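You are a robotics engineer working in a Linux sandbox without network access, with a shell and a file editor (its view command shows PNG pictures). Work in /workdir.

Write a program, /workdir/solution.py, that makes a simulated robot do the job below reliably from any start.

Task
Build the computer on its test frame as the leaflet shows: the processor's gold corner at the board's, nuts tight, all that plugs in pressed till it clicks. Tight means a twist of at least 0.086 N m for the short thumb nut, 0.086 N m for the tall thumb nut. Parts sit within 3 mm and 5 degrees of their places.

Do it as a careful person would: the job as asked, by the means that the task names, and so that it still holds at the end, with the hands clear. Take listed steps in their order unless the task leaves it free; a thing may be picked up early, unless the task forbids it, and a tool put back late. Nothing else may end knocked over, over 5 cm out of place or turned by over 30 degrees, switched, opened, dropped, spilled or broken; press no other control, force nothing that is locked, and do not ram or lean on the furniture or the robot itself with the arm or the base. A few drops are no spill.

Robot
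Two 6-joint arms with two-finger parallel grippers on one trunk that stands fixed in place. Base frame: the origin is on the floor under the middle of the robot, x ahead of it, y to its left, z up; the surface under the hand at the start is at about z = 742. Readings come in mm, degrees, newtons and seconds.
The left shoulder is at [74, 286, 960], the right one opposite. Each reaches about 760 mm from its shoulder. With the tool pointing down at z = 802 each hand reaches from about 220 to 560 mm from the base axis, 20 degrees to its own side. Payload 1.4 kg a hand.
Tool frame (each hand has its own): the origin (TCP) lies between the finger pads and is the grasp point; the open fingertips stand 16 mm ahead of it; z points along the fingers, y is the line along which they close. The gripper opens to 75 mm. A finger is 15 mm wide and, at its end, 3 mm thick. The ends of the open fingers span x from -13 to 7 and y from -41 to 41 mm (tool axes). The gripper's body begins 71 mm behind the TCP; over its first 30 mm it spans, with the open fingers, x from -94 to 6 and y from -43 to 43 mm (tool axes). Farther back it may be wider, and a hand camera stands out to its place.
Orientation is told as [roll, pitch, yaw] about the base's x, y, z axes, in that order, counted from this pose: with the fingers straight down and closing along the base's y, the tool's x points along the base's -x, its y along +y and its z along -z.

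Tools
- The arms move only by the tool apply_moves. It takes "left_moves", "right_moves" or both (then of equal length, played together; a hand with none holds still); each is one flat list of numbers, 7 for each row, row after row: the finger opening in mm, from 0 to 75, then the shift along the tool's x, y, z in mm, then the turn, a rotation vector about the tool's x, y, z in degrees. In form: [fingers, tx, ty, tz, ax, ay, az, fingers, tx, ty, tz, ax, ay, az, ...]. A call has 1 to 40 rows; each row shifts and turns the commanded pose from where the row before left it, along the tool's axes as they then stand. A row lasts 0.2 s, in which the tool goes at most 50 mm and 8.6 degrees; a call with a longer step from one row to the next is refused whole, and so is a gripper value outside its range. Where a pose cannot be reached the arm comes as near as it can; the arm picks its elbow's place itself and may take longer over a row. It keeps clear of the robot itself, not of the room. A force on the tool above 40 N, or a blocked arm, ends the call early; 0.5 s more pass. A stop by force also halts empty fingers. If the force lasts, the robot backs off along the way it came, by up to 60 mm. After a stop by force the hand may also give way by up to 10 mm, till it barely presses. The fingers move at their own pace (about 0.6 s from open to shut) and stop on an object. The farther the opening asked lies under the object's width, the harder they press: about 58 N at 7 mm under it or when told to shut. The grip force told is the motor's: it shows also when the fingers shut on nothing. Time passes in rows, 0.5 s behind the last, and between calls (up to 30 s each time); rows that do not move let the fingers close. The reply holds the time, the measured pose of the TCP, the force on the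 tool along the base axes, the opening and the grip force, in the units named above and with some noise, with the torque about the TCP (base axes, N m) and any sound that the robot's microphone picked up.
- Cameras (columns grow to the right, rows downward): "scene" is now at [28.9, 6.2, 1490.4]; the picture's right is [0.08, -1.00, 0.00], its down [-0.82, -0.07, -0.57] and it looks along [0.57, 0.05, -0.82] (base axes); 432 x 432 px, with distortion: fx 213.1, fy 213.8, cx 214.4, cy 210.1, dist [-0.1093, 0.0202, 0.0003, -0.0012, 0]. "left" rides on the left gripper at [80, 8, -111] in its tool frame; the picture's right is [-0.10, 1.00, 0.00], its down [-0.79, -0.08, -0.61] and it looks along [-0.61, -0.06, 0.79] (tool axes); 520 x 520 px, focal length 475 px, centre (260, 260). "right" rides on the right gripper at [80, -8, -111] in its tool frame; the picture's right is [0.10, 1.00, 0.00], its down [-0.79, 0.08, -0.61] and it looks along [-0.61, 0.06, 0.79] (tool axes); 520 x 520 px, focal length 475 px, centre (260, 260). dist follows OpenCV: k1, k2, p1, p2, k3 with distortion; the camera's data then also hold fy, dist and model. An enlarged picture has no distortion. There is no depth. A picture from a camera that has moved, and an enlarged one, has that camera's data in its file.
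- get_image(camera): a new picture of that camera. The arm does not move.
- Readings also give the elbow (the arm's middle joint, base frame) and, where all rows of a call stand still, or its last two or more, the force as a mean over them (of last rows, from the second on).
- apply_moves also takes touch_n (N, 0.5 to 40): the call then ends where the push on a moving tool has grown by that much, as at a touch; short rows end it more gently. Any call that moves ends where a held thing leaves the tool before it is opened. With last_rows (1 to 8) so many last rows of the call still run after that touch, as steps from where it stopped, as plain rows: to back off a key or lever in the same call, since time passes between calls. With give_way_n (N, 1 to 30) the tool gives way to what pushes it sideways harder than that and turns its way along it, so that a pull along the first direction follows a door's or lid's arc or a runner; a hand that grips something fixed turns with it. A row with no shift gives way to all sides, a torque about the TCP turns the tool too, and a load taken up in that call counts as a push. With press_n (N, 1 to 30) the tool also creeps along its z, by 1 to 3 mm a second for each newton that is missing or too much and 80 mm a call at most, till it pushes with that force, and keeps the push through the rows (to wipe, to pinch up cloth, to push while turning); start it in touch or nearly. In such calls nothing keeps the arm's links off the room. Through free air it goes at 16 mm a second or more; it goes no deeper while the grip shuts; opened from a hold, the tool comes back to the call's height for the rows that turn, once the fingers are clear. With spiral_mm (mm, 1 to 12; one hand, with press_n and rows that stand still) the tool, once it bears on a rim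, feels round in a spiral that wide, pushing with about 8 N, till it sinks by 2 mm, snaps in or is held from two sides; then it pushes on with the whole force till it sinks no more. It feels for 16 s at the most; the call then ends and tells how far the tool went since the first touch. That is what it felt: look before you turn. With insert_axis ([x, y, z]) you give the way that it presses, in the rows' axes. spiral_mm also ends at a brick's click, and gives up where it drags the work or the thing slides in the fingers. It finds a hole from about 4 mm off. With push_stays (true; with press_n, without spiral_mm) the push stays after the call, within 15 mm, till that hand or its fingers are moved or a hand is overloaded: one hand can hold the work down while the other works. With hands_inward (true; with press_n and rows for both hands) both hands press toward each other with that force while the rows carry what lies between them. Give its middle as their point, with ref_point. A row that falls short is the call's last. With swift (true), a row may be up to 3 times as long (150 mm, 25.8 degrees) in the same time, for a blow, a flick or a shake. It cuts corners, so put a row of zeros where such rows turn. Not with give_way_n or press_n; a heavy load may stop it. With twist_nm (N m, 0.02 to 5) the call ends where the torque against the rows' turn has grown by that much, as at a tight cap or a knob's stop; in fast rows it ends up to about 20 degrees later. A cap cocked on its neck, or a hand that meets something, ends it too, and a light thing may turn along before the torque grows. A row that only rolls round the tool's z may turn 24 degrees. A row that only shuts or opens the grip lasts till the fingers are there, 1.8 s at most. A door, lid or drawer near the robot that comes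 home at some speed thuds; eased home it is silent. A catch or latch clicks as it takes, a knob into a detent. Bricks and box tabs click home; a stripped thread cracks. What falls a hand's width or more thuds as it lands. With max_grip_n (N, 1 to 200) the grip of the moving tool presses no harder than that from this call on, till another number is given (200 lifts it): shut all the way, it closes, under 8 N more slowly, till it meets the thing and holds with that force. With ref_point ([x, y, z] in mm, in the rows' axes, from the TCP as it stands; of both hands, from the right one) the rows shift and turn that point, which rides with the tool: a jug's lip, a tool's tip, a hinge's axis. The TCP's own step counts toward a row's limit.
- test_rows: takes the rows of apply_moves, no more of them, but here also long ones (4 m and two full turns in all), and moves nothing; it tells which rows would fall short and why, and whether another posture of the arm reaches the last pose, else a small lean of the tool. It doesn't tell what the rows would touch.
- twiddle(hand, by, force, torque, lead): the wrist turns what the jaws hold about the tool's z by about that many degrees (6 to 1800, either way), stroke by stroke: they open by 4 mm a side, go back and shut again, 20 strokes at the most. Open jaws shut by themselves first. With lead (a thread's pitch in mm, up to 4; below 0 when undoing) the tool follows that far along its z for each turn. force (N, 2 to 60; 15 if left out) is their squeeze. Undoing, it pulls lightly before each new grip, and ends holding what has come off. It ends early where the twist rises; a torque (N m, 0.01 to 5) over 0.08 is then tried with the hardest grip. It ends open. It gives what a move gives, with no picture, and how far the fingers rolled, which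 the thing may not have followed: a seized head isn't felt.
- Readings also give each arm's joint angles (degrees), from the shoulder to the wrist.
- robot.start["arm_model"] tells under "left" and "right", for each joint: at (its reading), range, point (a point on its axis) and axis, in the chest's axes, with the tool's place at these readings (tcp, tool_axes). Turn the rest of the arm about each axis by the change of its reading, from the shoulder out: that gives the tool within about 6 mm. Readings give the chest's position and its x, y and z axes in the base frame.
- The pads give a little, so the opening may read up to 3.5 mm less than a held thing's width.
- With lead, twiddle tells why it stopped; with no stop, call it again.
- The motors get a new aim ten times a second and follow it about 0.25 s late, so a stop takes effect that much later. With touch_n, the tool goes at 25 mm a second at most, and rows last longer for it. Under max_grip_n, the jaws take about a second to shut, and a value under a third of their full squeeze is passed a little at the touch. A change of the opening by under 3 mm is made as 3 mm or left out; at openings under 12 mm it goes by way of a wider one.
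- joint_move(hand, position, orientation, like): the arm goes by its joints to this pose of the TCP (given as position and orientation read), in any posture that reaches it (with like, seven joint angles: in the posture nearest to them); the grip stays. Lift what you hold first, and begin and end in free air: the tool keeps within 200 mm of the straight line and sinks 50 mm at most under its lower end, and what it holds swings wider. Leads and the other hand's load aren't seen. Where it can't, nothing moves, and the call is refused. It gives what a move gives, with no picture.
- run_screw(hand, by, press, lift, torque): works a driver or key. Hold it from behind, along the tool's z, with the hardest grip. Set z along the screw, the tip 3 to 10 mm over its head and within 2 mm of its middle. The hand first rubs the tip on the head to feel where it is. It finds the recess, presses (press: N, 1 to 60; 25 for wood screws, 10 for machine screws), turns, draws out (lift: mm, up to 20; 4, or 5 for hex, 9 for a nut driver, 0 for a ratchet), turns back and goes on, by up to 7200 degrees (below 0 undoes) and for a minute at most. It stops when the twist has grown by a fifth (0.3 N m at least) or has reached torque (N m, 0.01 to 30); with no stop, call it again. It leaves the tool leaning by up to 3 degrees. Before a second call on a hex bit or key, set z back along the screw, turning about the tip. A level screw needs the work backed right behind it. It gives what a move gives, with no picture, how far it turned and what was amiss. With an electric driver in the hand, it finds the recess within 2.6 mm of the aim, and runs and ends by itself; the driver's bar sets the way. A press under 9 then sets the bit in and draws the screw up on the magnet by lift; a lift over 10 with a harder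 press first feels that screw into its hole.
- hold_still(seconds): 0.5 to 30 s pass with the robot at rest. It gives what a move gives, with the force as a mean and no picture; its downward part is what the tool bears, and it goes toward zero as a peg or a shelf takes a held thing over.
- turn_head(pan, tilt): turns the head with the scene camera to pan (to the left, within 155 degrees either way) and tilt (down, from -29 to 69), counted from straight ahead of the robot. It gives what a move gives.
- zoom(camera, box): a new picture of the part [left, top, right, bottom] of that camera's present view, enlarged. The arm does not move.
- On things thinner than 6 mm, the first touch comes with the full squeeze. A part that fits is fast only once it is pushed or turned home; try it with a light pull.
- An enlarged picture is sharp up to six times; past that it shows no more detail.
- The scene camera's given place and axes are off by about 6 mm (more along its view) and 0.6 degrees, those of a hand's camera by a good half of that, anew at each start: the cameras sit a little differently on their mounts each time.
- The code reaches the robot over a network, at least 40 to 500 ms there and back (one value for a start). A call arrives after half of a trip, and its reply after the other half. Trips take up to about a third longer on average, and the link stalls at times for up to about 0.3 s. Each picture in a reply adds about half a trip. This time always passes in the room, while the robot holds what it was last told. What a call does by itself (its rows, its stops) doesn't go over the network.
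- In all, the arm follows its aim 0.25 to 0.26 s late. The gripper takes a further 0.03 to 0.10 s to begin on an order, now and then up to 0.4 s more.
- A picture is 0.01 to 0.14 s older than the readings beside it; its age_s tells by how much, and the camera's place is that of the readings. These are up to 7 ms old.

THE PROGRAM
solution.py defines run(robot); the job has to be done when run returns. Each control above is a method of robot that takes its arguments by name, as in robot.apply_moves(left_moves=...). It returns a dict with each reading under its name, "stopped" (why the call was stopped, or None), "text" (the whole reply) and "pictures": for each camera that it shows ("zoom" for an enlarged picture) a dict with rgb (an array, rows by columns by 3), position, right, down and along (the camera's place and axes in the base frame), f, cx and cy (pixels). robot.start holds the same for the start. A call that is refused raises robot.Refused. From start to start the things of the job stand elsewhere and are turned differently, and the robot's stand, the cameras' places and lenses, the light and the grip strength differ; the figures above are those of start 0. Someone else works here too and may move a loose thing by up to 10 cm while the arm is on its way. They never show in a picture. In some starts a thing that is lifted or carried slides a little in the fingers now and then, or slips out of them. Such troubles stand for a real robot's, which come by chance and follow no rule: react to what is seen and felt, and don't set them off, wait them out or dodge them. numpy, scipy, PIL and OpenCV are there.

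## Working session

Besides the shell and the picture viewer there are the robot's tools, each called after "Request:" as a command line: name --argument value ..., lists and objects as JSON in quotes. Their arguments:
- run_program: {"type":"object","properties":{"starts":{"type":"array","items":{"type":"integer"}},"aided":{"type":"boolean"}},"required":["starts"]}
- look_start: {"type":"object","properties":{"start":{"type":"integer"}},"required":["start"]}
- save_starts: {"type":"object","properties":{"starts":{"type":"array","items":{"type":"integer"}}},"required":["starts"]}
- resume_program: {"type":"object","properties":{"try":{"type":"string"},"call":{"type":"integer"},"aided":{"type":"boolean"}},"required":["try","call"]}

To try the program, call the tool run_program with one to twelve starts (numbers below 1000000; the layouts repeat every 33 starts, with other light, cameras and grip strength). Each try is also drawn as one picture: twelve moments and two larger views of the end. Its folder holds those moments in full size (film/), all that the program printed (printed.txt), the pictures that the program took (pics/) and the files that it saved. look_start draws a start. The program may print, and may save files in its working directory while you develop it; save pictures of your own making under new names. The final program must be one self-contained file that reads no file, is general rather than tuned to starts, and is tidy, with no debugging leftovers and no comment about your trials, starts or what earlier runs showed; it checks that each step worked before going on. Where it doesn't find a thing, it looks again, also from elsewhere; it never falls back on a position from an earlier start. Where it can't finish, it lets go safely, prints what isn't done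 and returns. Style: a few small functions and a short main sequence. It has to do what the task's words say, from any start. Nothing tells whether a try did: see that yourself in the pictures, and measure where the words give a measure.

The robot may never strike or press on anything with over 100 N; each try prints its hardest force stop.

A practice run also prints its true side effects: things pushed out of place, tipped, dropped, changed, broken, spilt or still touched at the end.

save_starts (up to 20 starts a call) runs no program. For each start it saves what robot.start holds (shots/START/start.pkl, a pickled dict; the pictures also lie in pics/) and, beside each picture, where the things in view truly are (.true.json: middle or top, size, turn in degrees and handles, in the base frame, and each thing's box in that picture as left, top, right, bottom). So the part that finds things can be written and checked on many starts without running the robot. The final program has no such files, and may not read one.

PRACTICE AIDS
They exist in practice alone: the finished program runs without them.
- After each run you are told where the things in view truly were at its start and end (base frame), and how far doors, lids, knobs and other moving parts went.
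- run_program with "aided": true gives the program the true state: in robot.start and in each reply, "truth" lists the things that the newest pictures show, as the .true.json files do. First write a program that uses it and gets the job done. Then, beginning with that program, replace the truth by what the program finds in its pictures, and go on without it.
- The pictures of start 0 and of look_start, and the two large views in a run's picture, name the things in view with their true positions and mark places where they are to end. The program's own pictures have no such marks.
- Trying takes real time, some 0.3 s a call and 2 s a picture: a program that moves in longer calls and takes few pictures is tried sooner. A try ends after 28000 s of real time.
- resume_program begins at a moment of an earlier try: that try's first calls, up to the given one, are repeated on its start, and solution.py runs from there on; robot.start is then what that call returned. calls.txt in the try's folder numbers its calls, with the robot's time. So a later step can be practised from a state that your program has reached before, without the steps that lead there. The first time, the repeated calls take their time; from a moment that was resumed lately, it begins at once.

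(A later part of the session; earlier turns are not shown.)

```bash
cd /workdir; cat src/55_search.py src/57_room.py src/70_find.py
```

```text
# ---------------------------------------------------------------- searching for things whose place is not known

def mosaic(pictures, pose):
    """One view made of enlarged pictures of one camera."""
    views = [View(picture, np.eye(4)) for picture in pictures]
    corners = np.concatenate([view.rays([(0, 0), view.size - 1])[:, :2] for view in views]) * views[0].f
    low, high = corners.min(0), corners.max(0)
    grid = np.stack(np.meshgrid(*map(np.arange, low, high)), -1) / views[0].f
    rgb = np.zeros((*grid.shape[:2], 3), np.uint8)
    for view, picture in zip(views, pictures):
        pixels = view.centre + view.f * grid
        rgb[view.shows(pixels, 0)] = read_at(picture['rgb'], pixels)[view.shows(pixels, 0)]
    return View({**pictures[0], 'rgb': rgb, 'cx': -low[0] - PIXEL, 'cy': -low[1] - PIXEL}, pose)


def find_mat(view):
    """The pose of the mat's front left corner."""
    points = np.stack(np.meshgrid(np.arange(100, 800, 2.), np.arange(-800, 800, 2.), TABLE_TOP, indexing='ij'), -1)[:, :, 0]
    red, green, blue = np.moveaxis(read_at(view.rgb, view.project(points)[0]), 2, 0)
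    mask = cv2.morphologyEx(np.uint8((blue > 1.35 * red + 5) & (green > 1.2 * red)), cv2.MORPH_OPEN, np.ones((2, 2)))
    front = np.flatnonzero(mask.sum(1) > 60)[0]
    filled = mask[front:front + MAT_DEPTH // 2].sum(0) > 12
    right = np.convolve(2. * filled - 1 + filled, np.ones(MAT_WIDTH // 2), 'valid').argmax()
    return shift(points[front, 0, 0], points[0, right, 1] + MAT_WIDTH, TABLE_TOP)


class Looks:
    """A shape as points on its surface, with their normals, weights and colours, and points on its edges."""

    def __init__(self, solids, folds=1):
        random, faces, seams = np.random.default_rng(0), [], []
        for solid in solids:
            hull = ConvexHull(solid.points)
            corners, ends = solid.points[hull.simplices], solid.points[solid.edges]
            area = np.cumsum(norm(np.cross(corners[:, 1] - corners[:, 0], corners[:, 2] - corners[:, 0]), axis=1) / 2)
            count = int(area[-1] ** .5 * min(2.5, 8 / len(solids) + .3)) + 1
            face = np.searchsorted(area, (np.arange(count) + .5) / count * area[-1])
            points = (random.dirichlet(np.ones(3), count)[..., None] * corners[face]).sum(1)
            faces.append(np.c_[points, hull.equations[face, :3], np.tile([area[-1] / count, *solid.colour], (count, 1))])
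            seams.append(np.c_[ends[:, 0], ends[:, 1] - ends[:, 0], solid.faces[:, 0], solid.faces[:, 1]])
        faces, seams = np.concatenate(faces), np.concatenate(seams)
        faces = random.permutation(faces[distance_to(solids, faces[:, :3] + .03 * faces[:, 3:6]) > 0])
        length = np.cumsum(norm(seams[:, 3:6], axis=1))
        seams = seams[np.searchsorted(length, np.linspace(0, length[-1], 400, endpoint=False))]
        seams[:, :3] += seams[:, 3:6] * (np.arange(400)[:, None] * .618 % 1)
        self.seams = np.float32(random.permutation(seams[distance_to(solids, seams[:, :3] + .05 * (seams[:, 6:9] + seams[:, 9:])) > 0])[:240])
        self.colours, self.which = np.unique(faces[:, 7:], axis=0, return_inverse=True)
        weights = faces[:, 6] / np.bincount(self.which, faces[:, 6])[self.which] ** .6
        self.points, self.normals = np.float32(faces[:, :3]), np.float32(faces[:, 3:6] * weights[:, None])
        self.solids, self.folds, self.size = solids, folds, norm(np.ptp(self.points, axis=0))
        self.middle = np.r_[0, 0, self.points[:, 2].mean()] if folds > 1 else self.points.mean(0)


class Evidence:
    """Tells how much better than the known scene a shape in some pose explains the colours and the edges in a view."""

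    def __init__(self, view, scene):
        self.view, self.scene, self.maps = view, scene, {}
        pixels = np.stack(np.meshgrid(*(np.arange(0., n, 2) for n in view.size)), -1)
        self.depth, owner, colour = (v.reshape(*pixels.shape[:2], *v.shape[1:]) for v in cast(view, scene, pixels.reshape(-1, 2)))
        seen, self.mm = view.rgb[::2, ::2], view.f / np.median(self.depth[owner >= 0]) / 2
        light = (colour.sum(2) > 300) & (colour[..., 2] > 150) & (seen.sum(2) > 0)
        self.seen = seen * np.clip(np.median(colour[light].sum(1) / seen[light].sum(1)), .7, 1.7) if light.sum() > 99 else seen
        points = view.pose[:3, 3] + view.rays(pixels) * self.depth[..., None]
        shade = Heights([body for body in scene if body[0] not in (PALM, *FINGERS)]).at(points, 6) > points[..., 2] + 3
        match = np.maximum(colour_match(self.seen, colour), shade * colour_match(self.seen, colour * .35))
        self.explained = np.where(seen.sum(2) == 0, 1, np.where(owner < 0, .5, match))
        known = cv2.morphologyEx(np.float32(colour), cv2.MORPH_GRADIENT, np.ones((3, 3))).max(2) > 15
        self.edges = orientation_field(view, 1.)[::2, ::2] * np.float32(1 - .8 * known)[..., None]
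        stripes = (norm(cv2.GaussianBlur(self.edges, (0, 0), max(2 * self.mm, 3)), axis=2) / STRIPES) ** 4
        self.edges, self.explained = self.edges / (1 + stripes[..., None]), self.explained / (1 + stripes)
        self.seen += (cv2.GaussianBlur(self.seen, (0, 0), 1.2 * self.mm) - self.seen) * (stripes / (1 + stripes))[..., None]

    def colours(self, looks):
        """For each colour of a shape, how well it suits each pixel: in itself and against the known scene, taken together."""
        if looks not in self.maps:
            self.maps[looks] = np.float32([colour_match(self.seen, colour * .9) - BLEND * self.explained for colour in looks.colours])
        return self.maps[looks]

    def cells(self, local):
        """For points in the camera's axes, their cells in the maps and whether they are in sight."""
        u, v = ((self.view.centre[k] + self.view.f * local[k] / np.maximum(local[2], 1)) / 2 + .5 for k in (0, 1))
        inside = (u >= 0) & (v >= 0) & (u < self.depth.shape[1]) & (v < self.depth.shape[0])
        cells = np.int32(v * inside) * self.depth.shape[1] + np.int32(u * inside)
        return cells, inside & (local[2] < self.depth.ravel()[cells] + 4)

    def suggests(self, looks, points):
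        """How much unexplained colour of the shape, and how many unexplained edges, there are round each point."""
        cells, seen = self.cells(apply(inv(self.view.pose), points + 8 * Z).T)
        odd = (self.colours(looks).max(0) - (1 - BLEND) * self.explained).clip(0) + norm(self.edges, axis=2)
        return seen * cv2.blur(odd, (int(looks.size / 3 * self.mm) + 1,) * 2).ravel()[cells]

    def score(self, looks, poses, blur, share=1.):
        """For each pose, sums for the colours and for the edges, blurred by so many mm, and their weights."""
        poses = np.float32(inv(self.view.pose) @ poses)
        turns, places = poses[:, :3, :3].transpose(1, 0, 2), poses[:, :3, 3].T[..., None]
        eyes, count, seams = -(turns * places).sum(0), int(len(looks.points) * share), looks.seams[:int(len(looks.seams) * share)]

        def facing(points, normals):
            return eyes @ normals.T - (points * normals).sum(1)

        cells, seen = self.cells(turns @ looks.points[:count].T + places)
        weight = facing(looks.points[:count], looks.normals[:count]).clip(0) / norm(eyes, axis=1, keepdims=True)
        gain = self.colours(looks).reshape(len(looks.colours), -1)[looks.which[:count], cells]
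        sums = [(gain * weight * seen).sum(1), (weight * (.4 + .6 * seen)).sum(1)]
        if blur not in self.maps:
            width = max(blur * self.mm, .5)
            self.maps[blur] = cv2.GaussianBlur(self.edges, (0, 0), width).reshape(-1, 2).T * np.float32(np.hypot(1, width))
        (x, y, z), (dx, dy, dz) = local, _ = turns @ seams[:, :3].T + places, turns @ seams[:, 3:6].T
        (cells, seen), a, b = self.cells(local), y * dz - z * dy, z * dx - x * dz
        first, second = facing(seams[:, :3], seams[:, 6:9]) > 0, facing(seams[:, :3], seams[:, 9:]) > 0
        weight = (first != second) + np.float32(.5) * (first & ((seams[:, 6:9] * seams[:, 9:]).sum(1) < .7) & second)
        gain = ((self.maps[blur][0][cells] * (a * a - b * b) + self.maps[blur][1][cells] * 2 * a * b) / (a * a + b * b + 1e-3)).clip(-.3, .7)
        return np.array(sums + [(gain * weight * seen).sum(1), (weight * (.4 + .6 * seen)).sum(1)])


BLEND, STRIPES = .7, .35


def rate(evidence, looks, poses, blur, share=1.):
    """For each pose, how well the colours and how well the edges speak for it in all the views."""
    sums = np.hstack([sum(e.score(looks, poses[k:k + 1000], blur, share) for e in evidence) for k in range(0, len(poses), 1000)])
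    return sums[0] / (sums[1].mean() + 1e-6) + sums[2] / (sums[3] + 1e-6)


def jitter(random, poses, pivot, doubt):
    """The poses, each shifted and turned at random about a point of the shape."""
    steps, places = random.normal(size=(len(poses), 6)) * doubt, poses[:, :3, :3] @ pivot + poses[:, :3, 3]
    moved = poses.copy()
    moved[:, :3, :3] = Rotation.from_rotvec(steps[:, 3:], degrees=True).as_matrix() @ poses[:, :3, :3]
    moved[:, :3, 3] = places + steps[:, :3] - moved[:, :3, :3] @ pivot
    return moved


def distinct(poses, scores, looks, gap, count):
    """The best poses, no two of which are alike."""
    poses = poses[np.argsort(-scores)[:3000]]
    marks, chosen = poses[:, :3, :3] @ (looks.middle + looks.size / 4 * np.r_[[Z, -Z]]).T + poses[:, :3, 3:], []
    while len(poses) and len(chosen) < count:
        chosen.append(poses[0])
        spin = abs(np.angle((poses[:, :3, 0] @ poses[0, :3, :2] @ [1, 1j]) ** looks.folds)) / looks.folds
        other = np.maximum(norm(marks - marks[0], axis=1).max(1), spin * looks.size / 3) > gap
        poses, marks = poses[other], marks[other]
    return np.array(chosen)


def seek(evidence, looks, poses, doubt, unlikely, known=(), tries=6):
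    """Improves the best of many poses by trial, then fits them and the known ones to the edges. Gives (merit, pose), best first.

    unlikely gives a penalty for each of some poses."""
    random, found = np.random.default_rng(0), []
    for level, (fine, count) in enumerate(((1, 150), (.6, 60), (.35, 25), (.2, tries))):
        scores = rate(evidence, looks, poses, fine * looks.size / 30, 1 if level else .35) - unlikely(poses)
        best = distinct(poses, scores, looks, looks.size / 12 + doubt[0] * (count == tries), count)
        poses = np.r_[best, jitter(random, np.repeat(best, 3000 // count, 0), looks.middle, fine * np.array(doubt))]
    for pose in [*known, *best]:
        spread, supports, sums = np.diag(np.square(doubt)) / 4, [], 0
        for e in evidence:
            pivot = apply(pose, looks.middle)
            motion, information, support = locate(e.view, [(looks.solids, pose)], e.scene, pivot, spread)
            pose, spread = about(pivot, motion) @ pose, inv(information) + np.diag([2] * 3 + [.1] * 3)
            supports, sums = supports + list(support), sums + e.score(looks, pose[None], looks.size / 100)[:, 0]
        merit = (sums[::2] / np.maximum(sums[1::2], 1e-6)).sum() - unlikely(pose[None])[0]
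        found.append((merit * sum(supports) / (len(supports) + 5), pose, *(sums[::2] / np.maximum(sums[1::2], 1e-6)), sum(supports) / (len(supports) + 5)))
    return sorted(found, key=lambda f: -f[0])


def favour(view, scene, solids, pose, other):
    """How much better the colours in a view suit a shape in the other pose, at each pixel where the two poses differ."""
    corners = view.project(apply(pose, np.concatenate([solid.box for solid in solids])))[0].clip(0, view.size - 1)
    pixels = np.stack(np.meshgrid(*np.linspace(corners.min(0), corners.max(0), 40).T), -1)
    (_, owner, first), (_, _, second) = (cast(view, [(solids, p), *scene], pixels.reshape(-1, 2)) for p in (pose, other))
    seen, differ = read_at(view.rgb, pixels).reshape(-1, 3), (owner == 0) & (norm(first - second, axis=1) > 80)
    return list((colour_match(seen, second) - colour_match(seen, first))[differ])


def grid(x0, x1, y0, y1, step, z=0.):
    return np.stack(np.meshgrid(np.arange(x0, x1, step), np.arange(y0, y1, step), z), -1).reshape(-1, 3)


# ---------------------------------------------------------------- room to move

FINGER_DOTS = [dots(FINGER[:1] + block(-7, 7, 0, 3, 12, TIP, SHADE), 4), dots(FINGER[1:2], 10), dots(FINGER[2:], 20)]
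PALM_DOTS, BODY_DOTS = dots(PALM, 12), dots(PALM + WRIST, 22)


def hand_dots(gap):
    """Points on the gripper in three groups, from the fingertips back."""
    tips, middle, roots = (np.r_[p + gap / 2 * Y, p * [1, -1, 1] - gap / 2 * Y] for p in FINGER_DOTS)
    return tips, middle, np.r_[roots, BODY_DOTS]


def apart(first, second):
    """For pairs of tool poses, each given with its arm's shoulder, about how near the middles of the two arms come."""
    spines = []
    for shoulder, poses in (first, second):
        points = [poses[..., :3, 3] - 44 * poses[..., :3, 0] - back * poses[..., :3, 2] for back in (100, 135, 170, 240)]
        elbow = .6 * shoulder + .4 * points[2] + 190 * Z
        spines.append(np.stack(points + [points[3] + part * (elbow - points[3]) for part in (.25, .5, .75, 1)], -2))
    return norm(spines[0][..., None, :] - spines[1][..., None, :, :], axis=-1).min((-1, -2))


class Heights:
    """The height of everything on the table, as a map; whatever clears it can also be lifted straight up."""

    CORNER, CELL, SHAPE = np.array([0, -800]), 1.25, (680, 1280)

    def __init__(self, bodies):
        self.maps = {0: np.full(self.SHAPE, TABLE_TOP - 30, np.float32)}
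        for points in sorted((apply(pose, s.points) for solids, pose in bodies for s in solids), key=lambda p: p[:, 2].max()):
            corners = cv2.convexHull(np.int32((points[:, :2] - self.CORNER)[:, ::-1] / self.CELL * 16))
            cv2.fillConvexPoly(self.maps[0], corners, float(points[:, 2].max()), shift=4)

    def at(self, points, margin=0):
        """The greatest height within the margin of each point; with a margin below 0, the least."""
        if margin not in self.maps:
            disc = cv2.getStructuringElement(cv2.MORPH_ELLIPSE, (2 * round(abs(margin) / self.CELL) + 1,) * 2)
            self.maps[margin] = (cv2.dilate if margin > 0 else cv2.erode)(self.maps[0], disc)
        cells = np.clip((points[..., :2] - self.CORNER) / self.CELL + .5, 0, np.array(self.SHAPE) - 1).astype(int)
        return self.maps[margin][cells[..., 0], cells[..., 1]]

    def headroom(self, poses, points, margin):
        """For each pose, how far the points, taken that much wider, are above everything."""
        moved = np.float32(points) @ np.float32(poses[:, :3, :3]).transpose(0, 2, 1) + np.float32(poses[:, None, :3, 3])
        return (moved[..., 2] - self.at(moved, margin)).min(1)

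    def squeeze(self, poses, gap):
        """For each pose, a cost for how little room the gripper has there; infinite where it would touch."""
        cost = np.zeros(len(poses))
        for points, margins, least in zip(hand_dots(gap), ((1.3, 4), (4, 9), (9, 18)), (.4, 2, 4)):
            free = np.flatnonzero(np.isfinite(cost))
            room = self.headroom(poses[free], points, margins[0])
            cost[free] += np.where(room < least, np.inf, least / np.maximum(room, least))
            free = free[room >= least]
            cost[free] += .7 * (self.headroom(poses[free], points, margins[1]) < 0)
        return cost


# ---------------------------------------------------------------- finding the things

def survey(bench):
    """With the arms aside, finds the mat, the trays, the frame and every part whose place is not known."""
    for arm in bench.arms:
        arm.park()
    view = bench.overview()
    if not bench.table.solids:
        bench.table.solids, bench.table.local = TABLE, find_mat(view)
    x, y = bench.table.place()[:2]
    for thing, solids, turns, places in (
            (bench.trays[0], LEFT_TRAY, range(-110, -69, 4), grid(x + 130, x + 450, y - 280, y, 8, 748)),
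            (bench.trays[1], RIGHT_TRAY, range(-110, -69, 4), grid(x + 80, x + 380, y - 760, y - 460, 8, 748)),
            (bench.frame, FRAME, range(0, 360, 6), grid(x + 80, x + 400, y - 580, y - 240, 12, 749))):
        if not (thing.solids and bench.world.observe(view, bench.head, thing)):
            place_anew(bench, view, thing, solids, np.array([shift(*p) @ turn(z=a) for p in places for a in turns]))
    for part in bench.parts:
        if not part.solids:
            spot(bench, part, [view])


def place_anew(bench, view, thing, solids, poses):
    """Searches a view for a tray or the frame, with the parts on it."""
    riders = [part for part in bench.parts if part.rides_on(thing)]
    whole = solids + sum((placed(inv(thing.pose()) @ part.pose(), part.kind.solids) for part in riders), [])
    merit, pose = seek([Evidence(view, bench.world.bodies([thing, *riders]))], Looks(whole), poses, (9, 9, 3, .2, .2, 3), lambda _: [0], tries=3)[0][:2]
    if merit < .05:
        raise Trouble(f'the {thing.name} is not in sight')
    for part in riders:
        part.solids = part.kind.solids
    thing.solids = solids
    thing.settle(None, shift(*view.on_level(view.project(pose[:3, 3])[0], poses[0, 2, 3])) @ turn(z=yaw_of(pose)), (4, 4, .3, .05, .05, 1))
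    bench.world.observe(view, bench.head, thing)


@functools.cache
def looks_of(kind):
    return Looks(kind.solids, len(kind.turns))


def scatter(kind, places, heights, leans):
    """Poses in which a part may have come to rest at these places, as on a level top or leaning by about one of the leans."""
    random, count = np.random.default_rng(0), len(places)
    lean = random.normal(size=(count, 3)) * random.choice(leans, (count, 1))
    turns = Rotation.from_rotvec(lean, degrees=True) * Rotation.from_rotvec(random.uniform(0, 360, (count, 1)) * Z, degrees=True)
    poses = np.array([UP, *kind.rests, *kind.rests[1:2]])[random.integers(len(kind.rests[1:2] + kind.rests) + 1, size=count)]
    poses[:, :3, :3] = turns.as_matrix() @ poses[:, :3, :3]
    poses[:, :3, 3] = places - poses[:, :3, :3] @ kind.middle
    for half, margin in zip(np.array_split(poses, 2), (-4, 0)):
        half[:, 2, 3] -= heights.headroom(half, kind.feet, margin)
    return poses


def spot(bench, part, views, near=None, within=0):
    """Searches the views for a part, on the whole table or near a point. Tells whether it is found."""
    kind, looks, (x, y, _) = part.kind, looks_of(part.kind), bench.table.place()
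    evidence = [Evidence(view, bench.world.bodies([part])) for view in views]
    heights = bench.heights(part, bench.chest, *bench.arms)

    def unlikely(poses):
        sunk, afloat = (sign * heights.headroom(poses, kind.feet, 4 * sign) for sign in (-1, 1))
        level = (poses[:, 2, :3] @ kind.ups.T).max(1)
        return ((np.maximum(sunk, afloat) - 2).clip(0) / 10) ** 2 + .12 * (1 - level.clip(0) ** 12)

    places = grid(x - 15, x + MAT_DEPTH + 30, y - MAT_WIDTH, y + 25, 2)
    places = places if near is None else places[norm((places - near)[:, :2], axis=1) < within]
    places[:, 2] = heights.at(places, -4)
    odds = sum(e.suggests(looks, places + min(kind.size / 5, 25) * Z) for e in evidence) ** 2 + 1e-6
    places = np.random.default_rng(0).choice(places, 30000, p=odds / odds.sum())
    poses = scatter(kind, places, heights, (0, 0, 0, 10) if near is None else (0, 8, 20, 40))
    found = seek(evidence, looks, poses, (*[kind.size / 25 + 1] * 3, 9, 9, 9), unlikely, [part.pose()] * bool(part.solids))
    merit, pose = found[0][:2]
    if merit > .12:
        part.put(None, pose, (1.5, 1.5, 1.5, 3, 3, 3), stray=True)
    return merit > .12
```

```bash
cd /workdir; cat src/60_arm.py src/65_bench.py
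```

```text
# ---------------------------------------------------------------- moving the arms

class Trouble(Exception):
    """A step did not go as planned."""


class Arm(Hand):
    """A hand that can be moved. Its aim, the commanded joints, has to lead the joints by a bias and by their drag."""

    def __init__(self, bench, side):
        super().__init__(bench.world, side)
        self.bench, self.load, self.opening, self.checks, self.adrift = bench, None, 75., 0, False
        self.read(bench.robot.start)
        self.aim, self.bias, self.drag, self.vague = self.joints, np.zeros(6), np.zeros(6), 9.

    def read(self, reply):
        reading = shift(*reply[self.side + '_position'])
        reading[:3, :3] = Rotation.from_euler('xyz', reply[self.side + '_orientation'], degrees=True).as_matrix() * [-1, 1, -1]
        self.take(reading)
        self.gap, self.force = reply[self.side + '_finger_gap'], np.array(reply[self.side + '_contact_force'])

    def steps(self, aims):
        """The aims with enough between them that each is one row from the one before."""
        found, last = [], self.aim
        for aim in np.clip(aims, RANGES[:, 0] + 1, RANGES[:, 1] - 1):
            step = jacobian(self.side, last) @ (aim - last)
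            count = int(max(norm(step[:3]) / 40, norm(step[3:]) / 7.5, abs(aim - last).max() / 12)) + 1
            found += list(np.linspace(last, aim, count + 1)[1:])
            last = aim
        return found

    def rows(self, aims):
        poses = [chain(self.side, aim)[0] for aim in [self.aim, *aims]]
        steps = [inv(a) @ b for a, b in zip(poses, poses[1:])]
        return [round(float(v), 4) for step in steps for v in (self.opening, *step[:3, 3], *turn_of(step))]

    def follow(self, aims, **options):
        return self.bench.play({self: self.steps(aims)}, **options)

    def grip(self, opening, **options):
        self.opening = opening
        return self.follow([self.aim], **options)

    def line(self, *poses):
        """The joints along the straight ways from pose to pose."""
        found = [self.pose()]
        for pose in poses:
            start, step = found[-1], step_to(found[-1], pose)
            count = int(max(norm(step[:3]) / 15, norm(step[3:]) / 5)) + 1
            found += [about(start[:3, 3], step * (k + 1) / count) @ start for k in range(count)]
        return self.joints_at(np.array(found[1:]))

    def led(self, way):
        """The aims that bring the joints along a way."""
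        aims = []
        for last, joints in zip([self.joints, *way], way):
            self.drag = np.where(abs(joints - last) > .03, DRAG * np.sign(joints - last), self.drag)
            aims.append(joints + self.bias + self.drag)
        return aims

    def move(self, way, free=True):
        """Leads the joints along a way and, if it ends in free air, learns the bias from where they stop."""
        start, reply = self.place(), self.follow(self.led(way))
        self.vague += .05 + (norm(self.place() - start) / 70) ** 2
        if free:
            self.vague /= self.vague + 1
            self.bias += self.vague * (np.clip(self.aim - self.drag - self.joints, -9, 9) - self.bias)
        return reply

    def glide(self, *poses, free=True):
        self.move(self.line(*poses), free)

    def land(self, poses, force, point):
        """Glides through the poses and at the last presses straight down with a force, at a point."""
        aims = self.led(self.line(*poses))
        return self.follow(aims + [aims[-1] + self.lead(-share * force * Z, point) for share in (0, .5, 1)])

    def reach(self, pose, within, free=True):
        """Glides to a pose, again if the fingertips are not within so many mm of their place."""
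        for _ in range(3):
            if norm(apply(pose, TIP * Z) - apply(self.pose(), TIP * Z)) > within:
                self.glide(pose, free=free)

    def lift(self, height):
        """Goes straight up, also with a new load, and there sets the robot's commanded pose anew if it may be off."""
        goal = shift(z=height) @ self.pose()
        for _ in range(4):
            self.vague += 9
            self.glide(goal)
            if self.place()[2] > goal[2, 3] - 8:
                break
        else:
            raise Trouble(f'the {self.side} hand is caught')
        if self.adrift:
            pose = chain(self.side, self.aim)[0]
            angles = Rotation.from_matrix(pose[:3, :3] * [-1, 1, -1]).as_euler('xyz', degrees=True)
            self.bench.call('joint_move', hand=self.side, position=pose[:3, 3].tolist(), orientation=angles.tolist(),
                            like=np.insert(self.aim, 2, 0).tolist())
            self.bias, self.adrift = self.aim - self.drag - self.joints, False

    def push(self, pose, force, point):
        """Pushes with a force at a point, as if the hand were to stay in this pose."""
        return self.follow(np.linspace(self.aim, self.joints_at(pose) + self.bias + self.lead(force, point), 5)[1:])

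    def route(self, pose):
        """The joints on a way up, over everything and down to a pose."""
        goal, heights = self.joints_at(pose), self.bench.heights(self.load, *self.bench.arms)
        points = np.concatenate(hand_dots(self.opening if not self.load else self.gap)
                                + ((apply(self.load.local, self.load.kind.dots),) if self.load else ()))
        poses = np.array([self.pose_at(q) for q in np.linspace(self.joints, goal, int(abs(goal - self.joints).max() / 3) + 3)])
        height = poses[:, 2, 3] + np.maximum(20 - heights.headroom(poses, points, 18), 0)
        poses[:, 2, 3] = np.minimum(np.maximum.accumulate(height), np.maximum.accumulate(height[::-1])[::-1])
        over = self.joints_at(poses)
        over = np.r_[over[:1], over[:-1:2], over[-1:], over[-1:]]
        down = [shift(z=z) @ pose for z in np.arange(0, max(poses[-1, 2, 3] - pose[2, 3], 1), 25)[::-1]]
        return np.clip(np.r_[self.line(poses[0]), over, self.joints_at(np.array(down))], RANGES[:, 0], RANGES[:, 1])

    def travel(self, pose):
        self.vague += 2
        self.move(self.route(pose))
        if self.load:
            self.load.loosen((.5, .1, .5, .3, 1, .3), self.pose(), self.place())

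    def park(self):
        pose = shift(150, 520 * SIDE[self.side], 1000) @ turn(z=40 * SIDE[self.side]) @ OVER
        if norm(pose[:3, 3] - self.place()) > 40:
            self.travel(pose)

    def lead(self, force, point):
        """How far the aim has to lead the joints for the hand to push with a force at a point."""
        return np.degrees(np.degrees(jacobian(self.side, self.joints, point)[:3]).T @ force / 1000 / STIFFNESS)


# ---------------------------------------------------------------- the bench: the robot and all that it knows

class Part(Thing):
    """One part of the computer. It has no shape in the world while it is not known where it is."""

    def __init__(self, world, kind):
        super().__init__(world, kind.name, None)
        self.kind, self.stray, self.fitted = kind, True, False

    def put(self, parent, local, doubt, stray=False):
        self.settle(parent, local, doubt)
        self.solids, self.stray = self.kind.solids, stray

    def unsettle(self):
        super().unsettle()
        if not isinstance(self.parent, Hand) and self.kind is not BOARD:
            self.loosen((2, 2, 1.5, 4, 4, 4))

    def middle(self):
        return apply(self.pose(), self.kind.middle)

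    def turn_round(self, views, margin):
        """Corrects the part's pose if its colours show that it is the other way round. Tells whether they do."""
        scene, pose = self.world.bodies([self]), self.pose()
        for twin in self.kind.twins:
            votes = sum((favour(view, scene, self.solids, pose, pose @ twin) for view in views), [])
            note('  twin', len(votes), sum(votes) / (len(votes) + 20))
            if sum(votes) / (len(votes) + 20) > margin:
                self.local, margin = inv(self.base()) @ pose @ twin, sum(votes) / (len(votes) + 20)
        return not np.allclose(pose, self.pose())

    def level(self):
        """Turns a round part that lies about its own axis, so that its y is level."""
        up = self.pose()[2, :3]
        if len(self.kind.turns) > 4 and abs(up[2]) < .9:
            self.local = self.local @ turn(z=np.degrees(np.arctan2(up[1], up[0])))


class Bench:
    def __init__(self, robot):
        self.robot, self.world = robot, World()
        self.arms = [Arm(self, side) for side in SIDE]
        self.head, self.table, self.frame, *self.trays = (
            Thing(self.world, name, None) for name in ('head', 'table', 'frame', 'left tray', 'right tray'))
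        self.chest, self.parts, self.clicks = Thing(self.world, 'chest', CHEST), [], 0
        for tray, homes in zip(self.trays, (LEFT_HOMES, RIGHT_HOMES)):
            for kind, home in homes:
                self.parts.append(Part(self.world, kind))
                self.parts[-1].settle(tray, home, (1, 1, .3, .1, .1, .5) if kind in (BOARD, PROCESSOR) else (.7, 1, .4, .7, 2.5, 1))
                self.parts[-1].stray = False
        self.parts += [Part(self.world, kind) for kind in STRAYS]
        self.board = self.parts[0]
        self.lenses = {name: {**picture, 'size': len(picture['rgb'])} for name, picture in robot.start['pictures'].items()}

    def call(self, name, **arguments):
        reply = getattr(self.robot, name)(**arguments)
        for arm in self.arms if 'left_position' in reply else ():
            arm.read(reply)
        return reply

    def play(self, aims, expected=None, **options):
        """Leads one arm or both through their aims. Where the robot stops early or falls short, this raises Trouble, unless that is expected."""
        count = max(map(len, aims.values()))
        aims = {arm: list(way) + [way[-1]] * (count - len(way)) for arm, way in aims.items()}
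        for first in range(0, count, 40):
            rows = {arm.side + '_moves': arm.rows(way[first:first + 40]) for arm, way in aims.items()}
            reply = self.call('apply_moves', **rows, **options)
            failed = reply['stopped'] or 'out of reach' in reply['text']
            for arm, way in aims.items():
                arm.aim = arm.joints if failed else way[first:first + 40][-1]
                arm.adrift |= bool(failed) and 'now the measured one' not in reply['text']
            if failed and expected and expected in reply['text']:
                break
            if failed:
                raise Trouble(reply['stopped'] or 'a pose was out of reach')
        return reply

    def heights(self, *without):
        return Heights(self.world.bodies(without))

    def picture(self, arm=None, points=None):
        """A view of a hand's camera (the head's if none), enlarged round these points if there are any."""
        name, camera = (arm.side, arm.camera) if arm else ('scene', self.head)
        if points is None:
            view = View(self.call('get_image', camera=name)['pictures'][name])
        else:
            view = View(self.call('zoom', camera=name, box=self.box_round(name, camera, points))['pictures']['zoom'])
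        if arm:
            arm.take(view.told @ inv(MOUNT[name]))
        view.pose = camera.pose()
        return view

    def pixels_of(self, name, camera, points):
        lens, local = self.lenses[name], apply(inv(camera.pose()), points)
        flat, (k1, k2, *_) = local[:, :2] / np.maximum(local[:, 2:], 1), lens.get('dist', (0, 0))
        square = (flat ** 2).sum(1, keepdims=True)
        return [lens['cx'], lens['cy']] + lens['f'] * flat * (1 + k1 * square + k2 * square ** 2), lens['size']

    def box_round(self, name, camera, points):
        pixels, size = self.pixels_of(name, camera, points)
        pixels = pixels.clip(0, size)
        least = size / 2 * max(self.lenses[name]['f'] / norm(points.mean(0) - camera.place()) / 6.5, .18)
        half = min(max(np.ptp(pixels, axis=0).max() / 2 + size / 25, least), size / 2)
        centre = np.clip((pixels.min(0) + pixels.max(0)) / 2, half, size - half)
        return [float(v) for v in np.r_[centre - half, centre + half]]

    def landmarks(self):
        return [thing for thing in (self.board, self.frame, *self.trays) if thing.solids and not isinstance(thing.parent, Arm)]

    def orient(self, view, camera, least=150):
        """Learns from the large things in a view where its camera is, and where they are."""
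        hands = [body for arm in self.arms for body in arm.bodies()]
        for thing in self.landmarks():
            if len(outline(view, thing.bodies(), hands)[0]) > least:
                self.world.observe(view, camera, thing)

    def look(self, arm):
        view = self.picture(arm)
        self.orient(view, arm.camera)
        if not arm.load and arm.gap > 14 and arm.checks < 6:
            arm.checks += bool(self.world.observe(view, arm.camera, arm, bodies=arm.bodies()[:2]))
        return view

    def examine(self, arm, part, around=()):
        """Fits a part to an enlarged picture of it and of the points around it. Tells whether it is there."""
        view = self.picture(arm, np.r_[apply(part.pose(), part.kind.points), np.reshape(around, (-1, 3))])
        camera = arm.camera if arm else self.head
        if len(around):
            self.orient(view, camera, 60)
        return bool(self.world.observe(view, camera, part))

    def overview(self):
        """A sharp view of the whole table from the head."""
        (low, high), pictures = np.sort(self.pixels_of('scene', self.head, grid(165, 790, -580, 600, 20, TABLE_TOP))[0], 0)[[0, -1]], []
        size = self.lenses['scene']['size']
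        side = max(size / 6, (high[1] - low[1]) / 2 + 4)
        for left in np.linspace(low[0], high[0] - side, int((high[0] - low[0]) / (side - 8)) + 1).clip(0, size - side):
            for top in (low[1], high[1] - side):
                box = [float(v) for v in (left, top, left + side, top + side)]
                pictures.append(self.call('zoom', camera='scene', box=box)['pictures']['zoom'])
        return mosaic(pictures, self.head.pose())
```

```bash
cd /workdir; cat src/75_plan.py src/90_main.py
```

```text
# ---------------------------------------------------------------- choosing how to hold and carry a part

PAD = grid(-4.5, 5, -9, TIP - 1, 1.5)[:, [0, 2, 1]]
Hold = collections.namedtuple('Hold', 'arm tool width')  # the tool's pose is in the part's axes
Way = collections.namedtuple('Way', 'cost holds goal meeting', defaults=(None, None, None))


def opening_for(width):
    return float(np.clip(width + 11, 15, 75))


@functools.cache
def holds(kind):
    """The ways to hold a kind of part: the tool's poses in the part's axes, the widths there and how poor each hold is."""
    found = []
    for point, axis, width in kind.pinches:
        fingers = np.concatenate(hand_dots(width + 1.5)[:2] + (PALM_DOTS,))
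        for angle, way, bite in itertools.product(range(0, 360, 5), (1, -1), (0, 2, 4, 7, 11)):
            along = apply(turn(*axis * angle), np.roll(axis, 1))
            if (kind.ups @ along).min() > -.5:
                continue
            pose = shift(*(point - (TIP - bite) * along))
            pose[:3, :3] = np.c_[np.cross(way * axis, along), way * axis, along]
            touch = apply(pose, PAD)[np.all([kind.within(apply(pose, PAD + s * (width / 2 - .8) * Y)) for s in (1, -1)], 0)]
            if len(touch) > 3 and not kind.within(apply(pose, fingers)).any():
                found.append((pose, width, 10 / len(touch) + 100 / len(touch) ** 2 + bite / 40 + norm((touch.mean(0) - kind.middle)[:2]) / 40))
    return tuple(map(np.array, zip(*found)))


def reach_cost(arm, poses, heights, gaps):
    """The cost of having the tool at each of these poses, and of lifting it from there."""
    cost = 3 * (1 + poses[:, 2, 2]) + np.maximum(*(strain(arm.joints_at(shift(z=z) @ poses)) for z in (0, 50)))
    for gap in gaps:
        cost[cost < 6] += heights.squeeze(poses[cost < 6], gap) / len(gaps)
    return np.where(cost < 6, cost, np.inf)


def options(arm, kind, pose, heights):
    """For each hold, the cost of having the part in this pose with it, and the turn of the part that suits it best."""
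    tools, widths, _ = holds(kind)
    poses = pose @ kind.turns[:, None] @ tools
    cost = np.full(poses.shape[:2], np.inf)
    for width in np.unique(widths):
        chosen = (poses[..., 2, 2] < -.5) & (abs(poses[..., 2, 1]) < .13) & (widths == width)
        cost[chosen] = reach_cost(arm, poses[chosen], heights, (opening_for(width), width))
    return cost.min(0), kind.turns[cost.argmin(0)]


def clearance(first, first_gap, second, second_gap, every=1):
    """For pairs of tool poses, how far the two grippers are from each other; less for their bodies than for their tips."""
    room = np.inf
    for step, gap, other_gap in ((inv(first) @ second, second_gap, first_gap), (inv(second) @ first, first_gap, second_gap)):
        for points, spare in zip(hand_dots(gap), (0, 3, 10)):
            moved = np.float32(points[::every]) @ np.float32(step[:, :3, :3]).transpose(0, 2, 1) + np.float32(step[:, None, :3, 3])
            moved[..., 1] = abs(moved[..., 1])
            room = np.minimum(room, np.minimum(distance_to(PALM + WRIST, moved), distance_to(FINGER, moved - other_gap / 2 * Y)).min(1) - spare)
    return room


def meeting_for(giver, taker, kind, heights):
    """The cost and the part's pose for passing it from one hold to the other."""
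    poses = np.tile(np.eye(4), (4000, 1, 1))
    poses[:, :3, :3] = Rotation.random(len(poses), 0).as_matrix()
    poses[:, :3, 3] = np.random.default_rng(0).uniform((340, -60, 880), (440, 60, 950), (len(poses), 3)) - poses[:, :3, :3] @ kind.middle
    cost = (1 - poses[:, 2, 2]) * norm(kind.middle) / 40
    for hold in (giver, taker):
        tools = poses @ hold.tool
        inward = -tools[:, 1, 2] * SIDE[hold.arm.side]
        cost += np.where(inward > .3, 1 - inward + tools[:, 2, 2].clip(0) * 2, np.inf)
        for back in (0, 100):
            cost += strain(hold.arm.joints_at(tools @ shift(z=-back))) / 2
            free = np.flatnonzero(cost < 6)
            cost[free[heights.headroom(tools[free] @ shift(z=-back), BODY_DOTS, 18) < 25]] = np.inf
    cost += np.where(apart(*((hold.arm.shoulder, poses @ hold.tool) for hold in (giver, taker))) > 140, 0, np.inf)
    return (cost.min(), poses[cost.argmin()]) if cost.min() < 6 else (np.inf, None)


class Planner:
    """Finds the best way to bring one part to a pose: in one hand, from hand to hand, or by setting it down on the way."""

    def __init__(self, bench, part):
        self.bench, self.part, self.kind, self.heights, self.known = bench, part, part.kind, bench.heights(part, *bench.arms), {}

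    def options(self, arm, pose):
        key = arm, pose.tobytes()
            cost, turns = options(arm, self.kind, pose, self.heights)
            self.known[key] = cost + holds(self.kind)[2] / 2, turns

    def direct(self, start, goal):
        (tools, widths, _), ways = holds(self.kind), []
        for arm in self.bench.arms:
            (first, taken), (second, left) = self.options(arm, start), self.options(arm, goal)
            k = (first + second).argmin()
            ways.append(Way(first[k] + second[k], [Hold(arm, taken[k] @ tools[k], widths[k])], goal @ left[k] @ inv(taken[k])))
        return min(ways, key=lambda way: way.cost)

    def passed(self, start, goal, giver, taker):
        (tools, widths, poor), random = holds(self.kind), np.random.default_rng(0)
        (first, taken), (second, left) = self.options(giver, start), self.options(taker, goal)
        if not np.isfinite(first.min() + second.min()):
            return Way(np.inf)
        a, b = (random.choice(len(tools), 2500, p=np.exp(-1.5 * c) / np.exp(-1.5 * c).sum()) for c in (first, second))
        turns = self.kind.turns[random.integers(len(self.kind.turns), size=len(a))]
        mine, yours = taken[a] @ tools[a], turns @ tools[b]
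        cost = np.where((mine[:, :3, 2] * yours[:, :3, 2]).sum(1) < .6, 2 + first[a] + second[b] + (poor[a] + poor[b]) / 2, np.inf)
        for every, spare in ((9, (0, 0)), (1, (0, 11)), (1, (11, 0))):
            best = np.argsort(cost)[:2500 if every > 1 else 100]
            best, before, cost = best[np.isfinite(cost[best])], cost, np.full(len(a), np.inf)
            for gaps in set(zip(widths[a[best]], widths[b[best]])):
                k = best[(widths[a[best]] == gaps[0]) & (widths[b[best]] == gaps[1])]
                room = clearance(mine[k], gaps[0] + spare[0], yours[k], gaps[1] + spare[1], every)
                cost[k] = before[k] + np.where(room > 2, 2 / room.clip(2), np.inf)
        ways = [Way(np.inf)]
        for k in np.argsort(cost)[:min(6, np.isfinite(cost).sum())]:
            pair = Hold(giver, mine[k], widths[a[k]]), Hold(taker, yours[k], widths[b[k]])
            more, meeting = meeting_for(*pair, self.kind, self.heights)
            ways.append(Way(cost[k] + more / 2, pair, goal @ left[b[k]] @ inv(turns[k]), meeting))
        return min(ways, key=lambda way: way.cost)

    def leg(self, start, goal, bound=np.inf):
        way = self.direct(start, goal)
        for giver, taker in itertools.permutations(self.bench.arms):
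            if self.options(giver, start)[0].min() + self.options(taker, goal)[0].min() + 4 < min(way.cost, bound):
                way = min(way, self.passed(start, goal, giver, taker), key=lambda way: way.cost)
        return way

    def rests(self, kept_free=()):
        """Poses on the mat or a tray in which the part could be set down, with room round it."""
        kind, (x, y, _) = self.kind, self.bench.table.place()
        heights = Heights(self.bench.world.bodies([self.part, *self.bench.arms]) + [
            (block(-160, 160, -116, 116, 0, 9, BLACK), pose) for pose in (self.bench.frame.pose(), *kept_free)])
        places = grid(max(x + 35, 230), x + MAT_DEPTH, y - MAT_WIDTH + 35, y, 8)
        places[:, 2] = heights.at(places)
        places = places[(places[:, 2] - heights.at(places, -min(np.ptp(kind.points[:, :2]) / 2 + 8, 24)) < 1) & (places[:, 2] < TABLE_TOP + 9)]
        far = np.sort([norm((places - arm.shoulder)[:, :2], axis=1) for arm in self.bench.arms], 0)
        for rest in kind.rests:
            for angle in np.arange(0, 360 / len(kind.turns) if abs(rest[2, 2]) > .9 else 360, 45):
                points = apply(turn(z=angle) @ rest, kind.dots) * [1, 1, 0]
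                points = points[np.unique(points // 10, axis=0, return_index=True)[1]]
                cost = (far[0] - 420).clip(0) / 60 + (far[1] - 520).clip(0) / 200 + (300 - places[:, 0]).clip(0) / 60
                for margin, over, price in ((10, 1, np.inf), (18, 8, 1), (35, 15, 1), (60, 30, 1)):
                    cost += np.where(heights.at(places[:, None] + points, margin).max(1) > places[:, 2] + over, price, 0)
                for _ in range(4):
                    if np.isfinite(cost).any():
                        place = places[cost.argmin()]
                        cost[norm(places - place, axis=1) < 80] = np.inf
                        yield shift(*place) @ turn(z=angle) @ rest

    def first_leg(self, goal):
        """The way to the goal or, if that is better, to a resting place from which the goal is easily reached."""
        start = self.part.pose()
        best = self.leg(start, goal)
        if best.cost > 9:
            for rest in sorted(self.rests(), key=lambda rest: self.direct(start, rest).cost + min(
                    self.options(arm, goal)[0].min() + self.options(other, rest)[0].min() for arm, other in itertools.product(self.bench.arms, repeat=2))):
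                first = self.leg(start, rest, best.cost - 4)
                cost = first.cost + 2 + (self.leg(rest, goal, best.cost - first.cost - 2).cost if first.cost + 4 < best.cost else np.inf)
                best = first._replace(cost=cost) if cost < best.cost else best
        if not np.isfinite(best.cost):
            raise Trouble(f'no way is free to take the {self.part.name} to its seat')
        return best


def swept(bench, part, moves):
    """Whether the frame would touch a part if it were drawn by each of these moves."""
    points = apply(part.pose(), part.kind.dots[::5]) - moves[:, None, None] * np.linspace(.1, 1, 7)[:, None, None]
    return (abs(apply(inv(bench.frame.pose()), points)[..., :2]) < (162, 118)).all(-1).any((1, 2))


def best_move(bench):
    """How to draw the frame, past the trays, so that the hands reach its seats best."""
    frame, (front, _, _) = bench.frame.pose(), bench.table.place()
    seats = np.array([apply(frame @ BOARD_SEAT if on_board else frame, seat[:3, 3]) for _, on_board, seat in STEPS])
    weights = np.array([3 if kind in (SHORT_NUT, TALL_NUT) else 1 for kind, _, _ in STEPS])
    trays = Heights([body for tray in bench.trays for body in tray.bodies()])
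    moves = np.r_[[0 * Z], grid(-260, 1, -120, 121, 6)]
    way = apply(frame, dots(FRAME[:1], 10)) + moves[:, None, None] * np.linspace(.2, 1, 5)[:, None, None]
    blocked = ((trays.at(way, 5) > TABLE_TOP).sum((1, 2)) + 9 * (way[:, -1, :, 0].min(1) < front + 3)
               + 1.5 * sum(swept(bench, part, moves) for part in bench.parts if part.solids and not part.parent))
    moved = seats + moves[:, None]
    far = np.min([norm((moved - arm.shoulder)[..., :2], axis=2) for arm in bench.arms], 0)
    cost = (((far - 440).clip(0) ** 2 + 3 * (275 - moved[..., 0]).clip(0) ** 2) @ weights / 2000
            + norm(moves, axis=1) / 200 + moves.any(1) * (3 + 5 * blocked))
    return moves[cost.argmin()]


def handles(bench, move):
    """A hold on the frame for each hand, on either side of the line along which it is to move."""
    (tools, widths, _), frame, costs = holds(TEST_FRAME), bench.frame.pose(), []
    heights = Heights(bench.world.bodies([bench.frame, *bench.arms]) + [(FRAME[:1], pose) for pose in (frame, shift(*move) @ frame)])
    for arm in bench.arms:
        aside = apply(frame, tools[:, :3, 3] + TIP * tools[:, :3, 2]) - frame[:3, 3]
        aside = aside @ unit(np.cross(move, Z)) * SIDE[arm.side]
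        cost = sum(options(arm, TEST_FRAME, shift(*part * move) @ frame, heights)[0] for part in (0, 1)) + 100 / aside.clip(1)
        depth = tools[:, 2, 3] + TIP * tools[:, 2, 2]
        costs.append(cost + abs(depth - np.where(widths > 12, 12, 7)) / 4)
    a, b = (np.ravel(k) for k in np.meshgrid(*(np.argsort(cost)[:60] for cost in costs)))
    cost = costs[0][a] + costs[1][b] + np.where(clearance(tools[a], 26, tools[b], 26, 5) > 12, 0, np.inf)
    cost += (190 - apart(*((arm.shoulder, shift(*move) @ frame @ tools[k]) for arm, k in zip(bench.arms, (a, b))))).clip(0) / 8
    if not np.isfinite(cost.min()):
        raise Trouble('the hands cannot take hold of the frame')
    return [Hold(arm, tools[k[cost.argmin()]], widths[k[cost.argmin()]]) for arm, k in zip(bench.arms, (a, b))]


# ---------------------------------------------------------------- the job

def bring(bench, part, goal):
    """Gets a part into a hand that can take it to the goal. Gives the goal, turned as suits that hand."""
    for _ in range(4):
        if part.stray:
            find(bench, part)
        part.level()
        way = Planner(bench, part).first_leg(goal)
        note('way', [(h.arm.side, h.width, h.tool[:3, 3], round(180 - tilt_of(part.pose() @ h.tool))) for h in way.holds], way.cost, way.goal[:3, 3])
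        fetch(bench, part, way)
        if norm(way.goal[:3, 3] - goal[:3, 3]) < 1:
            return way.goal
        set_down(bench, part, way.goal)
    raise Trouble(f'the {part.name} does not come to hand')


def mount(bench, part, parent, seat):
    """One step of the leaflet."""
    if not part.fitted:
        goal = parent.pose() @ seat
        turned = seat @ inv(goal) @ bring(bench, part, goal)
        watchers = insert(bench, part, parent, turned)
        let_go(bench, part, parent)
        for watcher in watchers:
            bench.examine(watcher, part, apply(parent.pose() @ seat, grid(-25, 26, -25, 26, 50)))
        note('  seated', step_to(turned, part.local))
        part.fitted = True
    if part.kind in (SHORT_NUT, TALL_NUT):
        tighten(bench, part, parent, seat)


def put_aside(bench, part):
    """Sets down a part that is in a hand."""
    arm, planner = part.parent, Planner(bench, part)
    poses = np.array([pose for rest in planner.rests() for pose in rest @ part.kind.turns])
    cost = reach_cost(arm, poses @ inv(part.local), planner.heights, [opening_for(arm.gap + 1)])
    if not np.isfinite(cost.min()):
        raise Trouble(f'there is no place for the {part.name}')
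    only(bench, arm)
    set_down(bench, part, poses[cost.argmin()])


def recover(bench):
    """After some trouble, gets both hands free and empty."""
    for arm in bench.arms:
        part = arm.load
        if part and (arm.gap < 1 or part.parent is not arm):
            if part.parent is arm:
                part.hand_to(None)
                part.solids, part.stray = None, True
            arm.load = None
        if not arm.load:
            arm.grip(max(opening_for(arm.gap + 1), arm.opening), max_grip_n=200)
        if arm.place()[2] < 900:
            arm.lift(40)
    for arm in bench.arms:
        if arm.load:
            put_aside(bench, arm.load)


def persist(action, bench, *arguments):
    """Does something, and tries again after trouble."""
    for attempt in range(4):
        try:
            if attempt:
                recover(bench)
            return action(bench, *arguments)
        except Trouble as trouble:
            note('TROUBLE', trouble)
            last = trouble
    raise last
```

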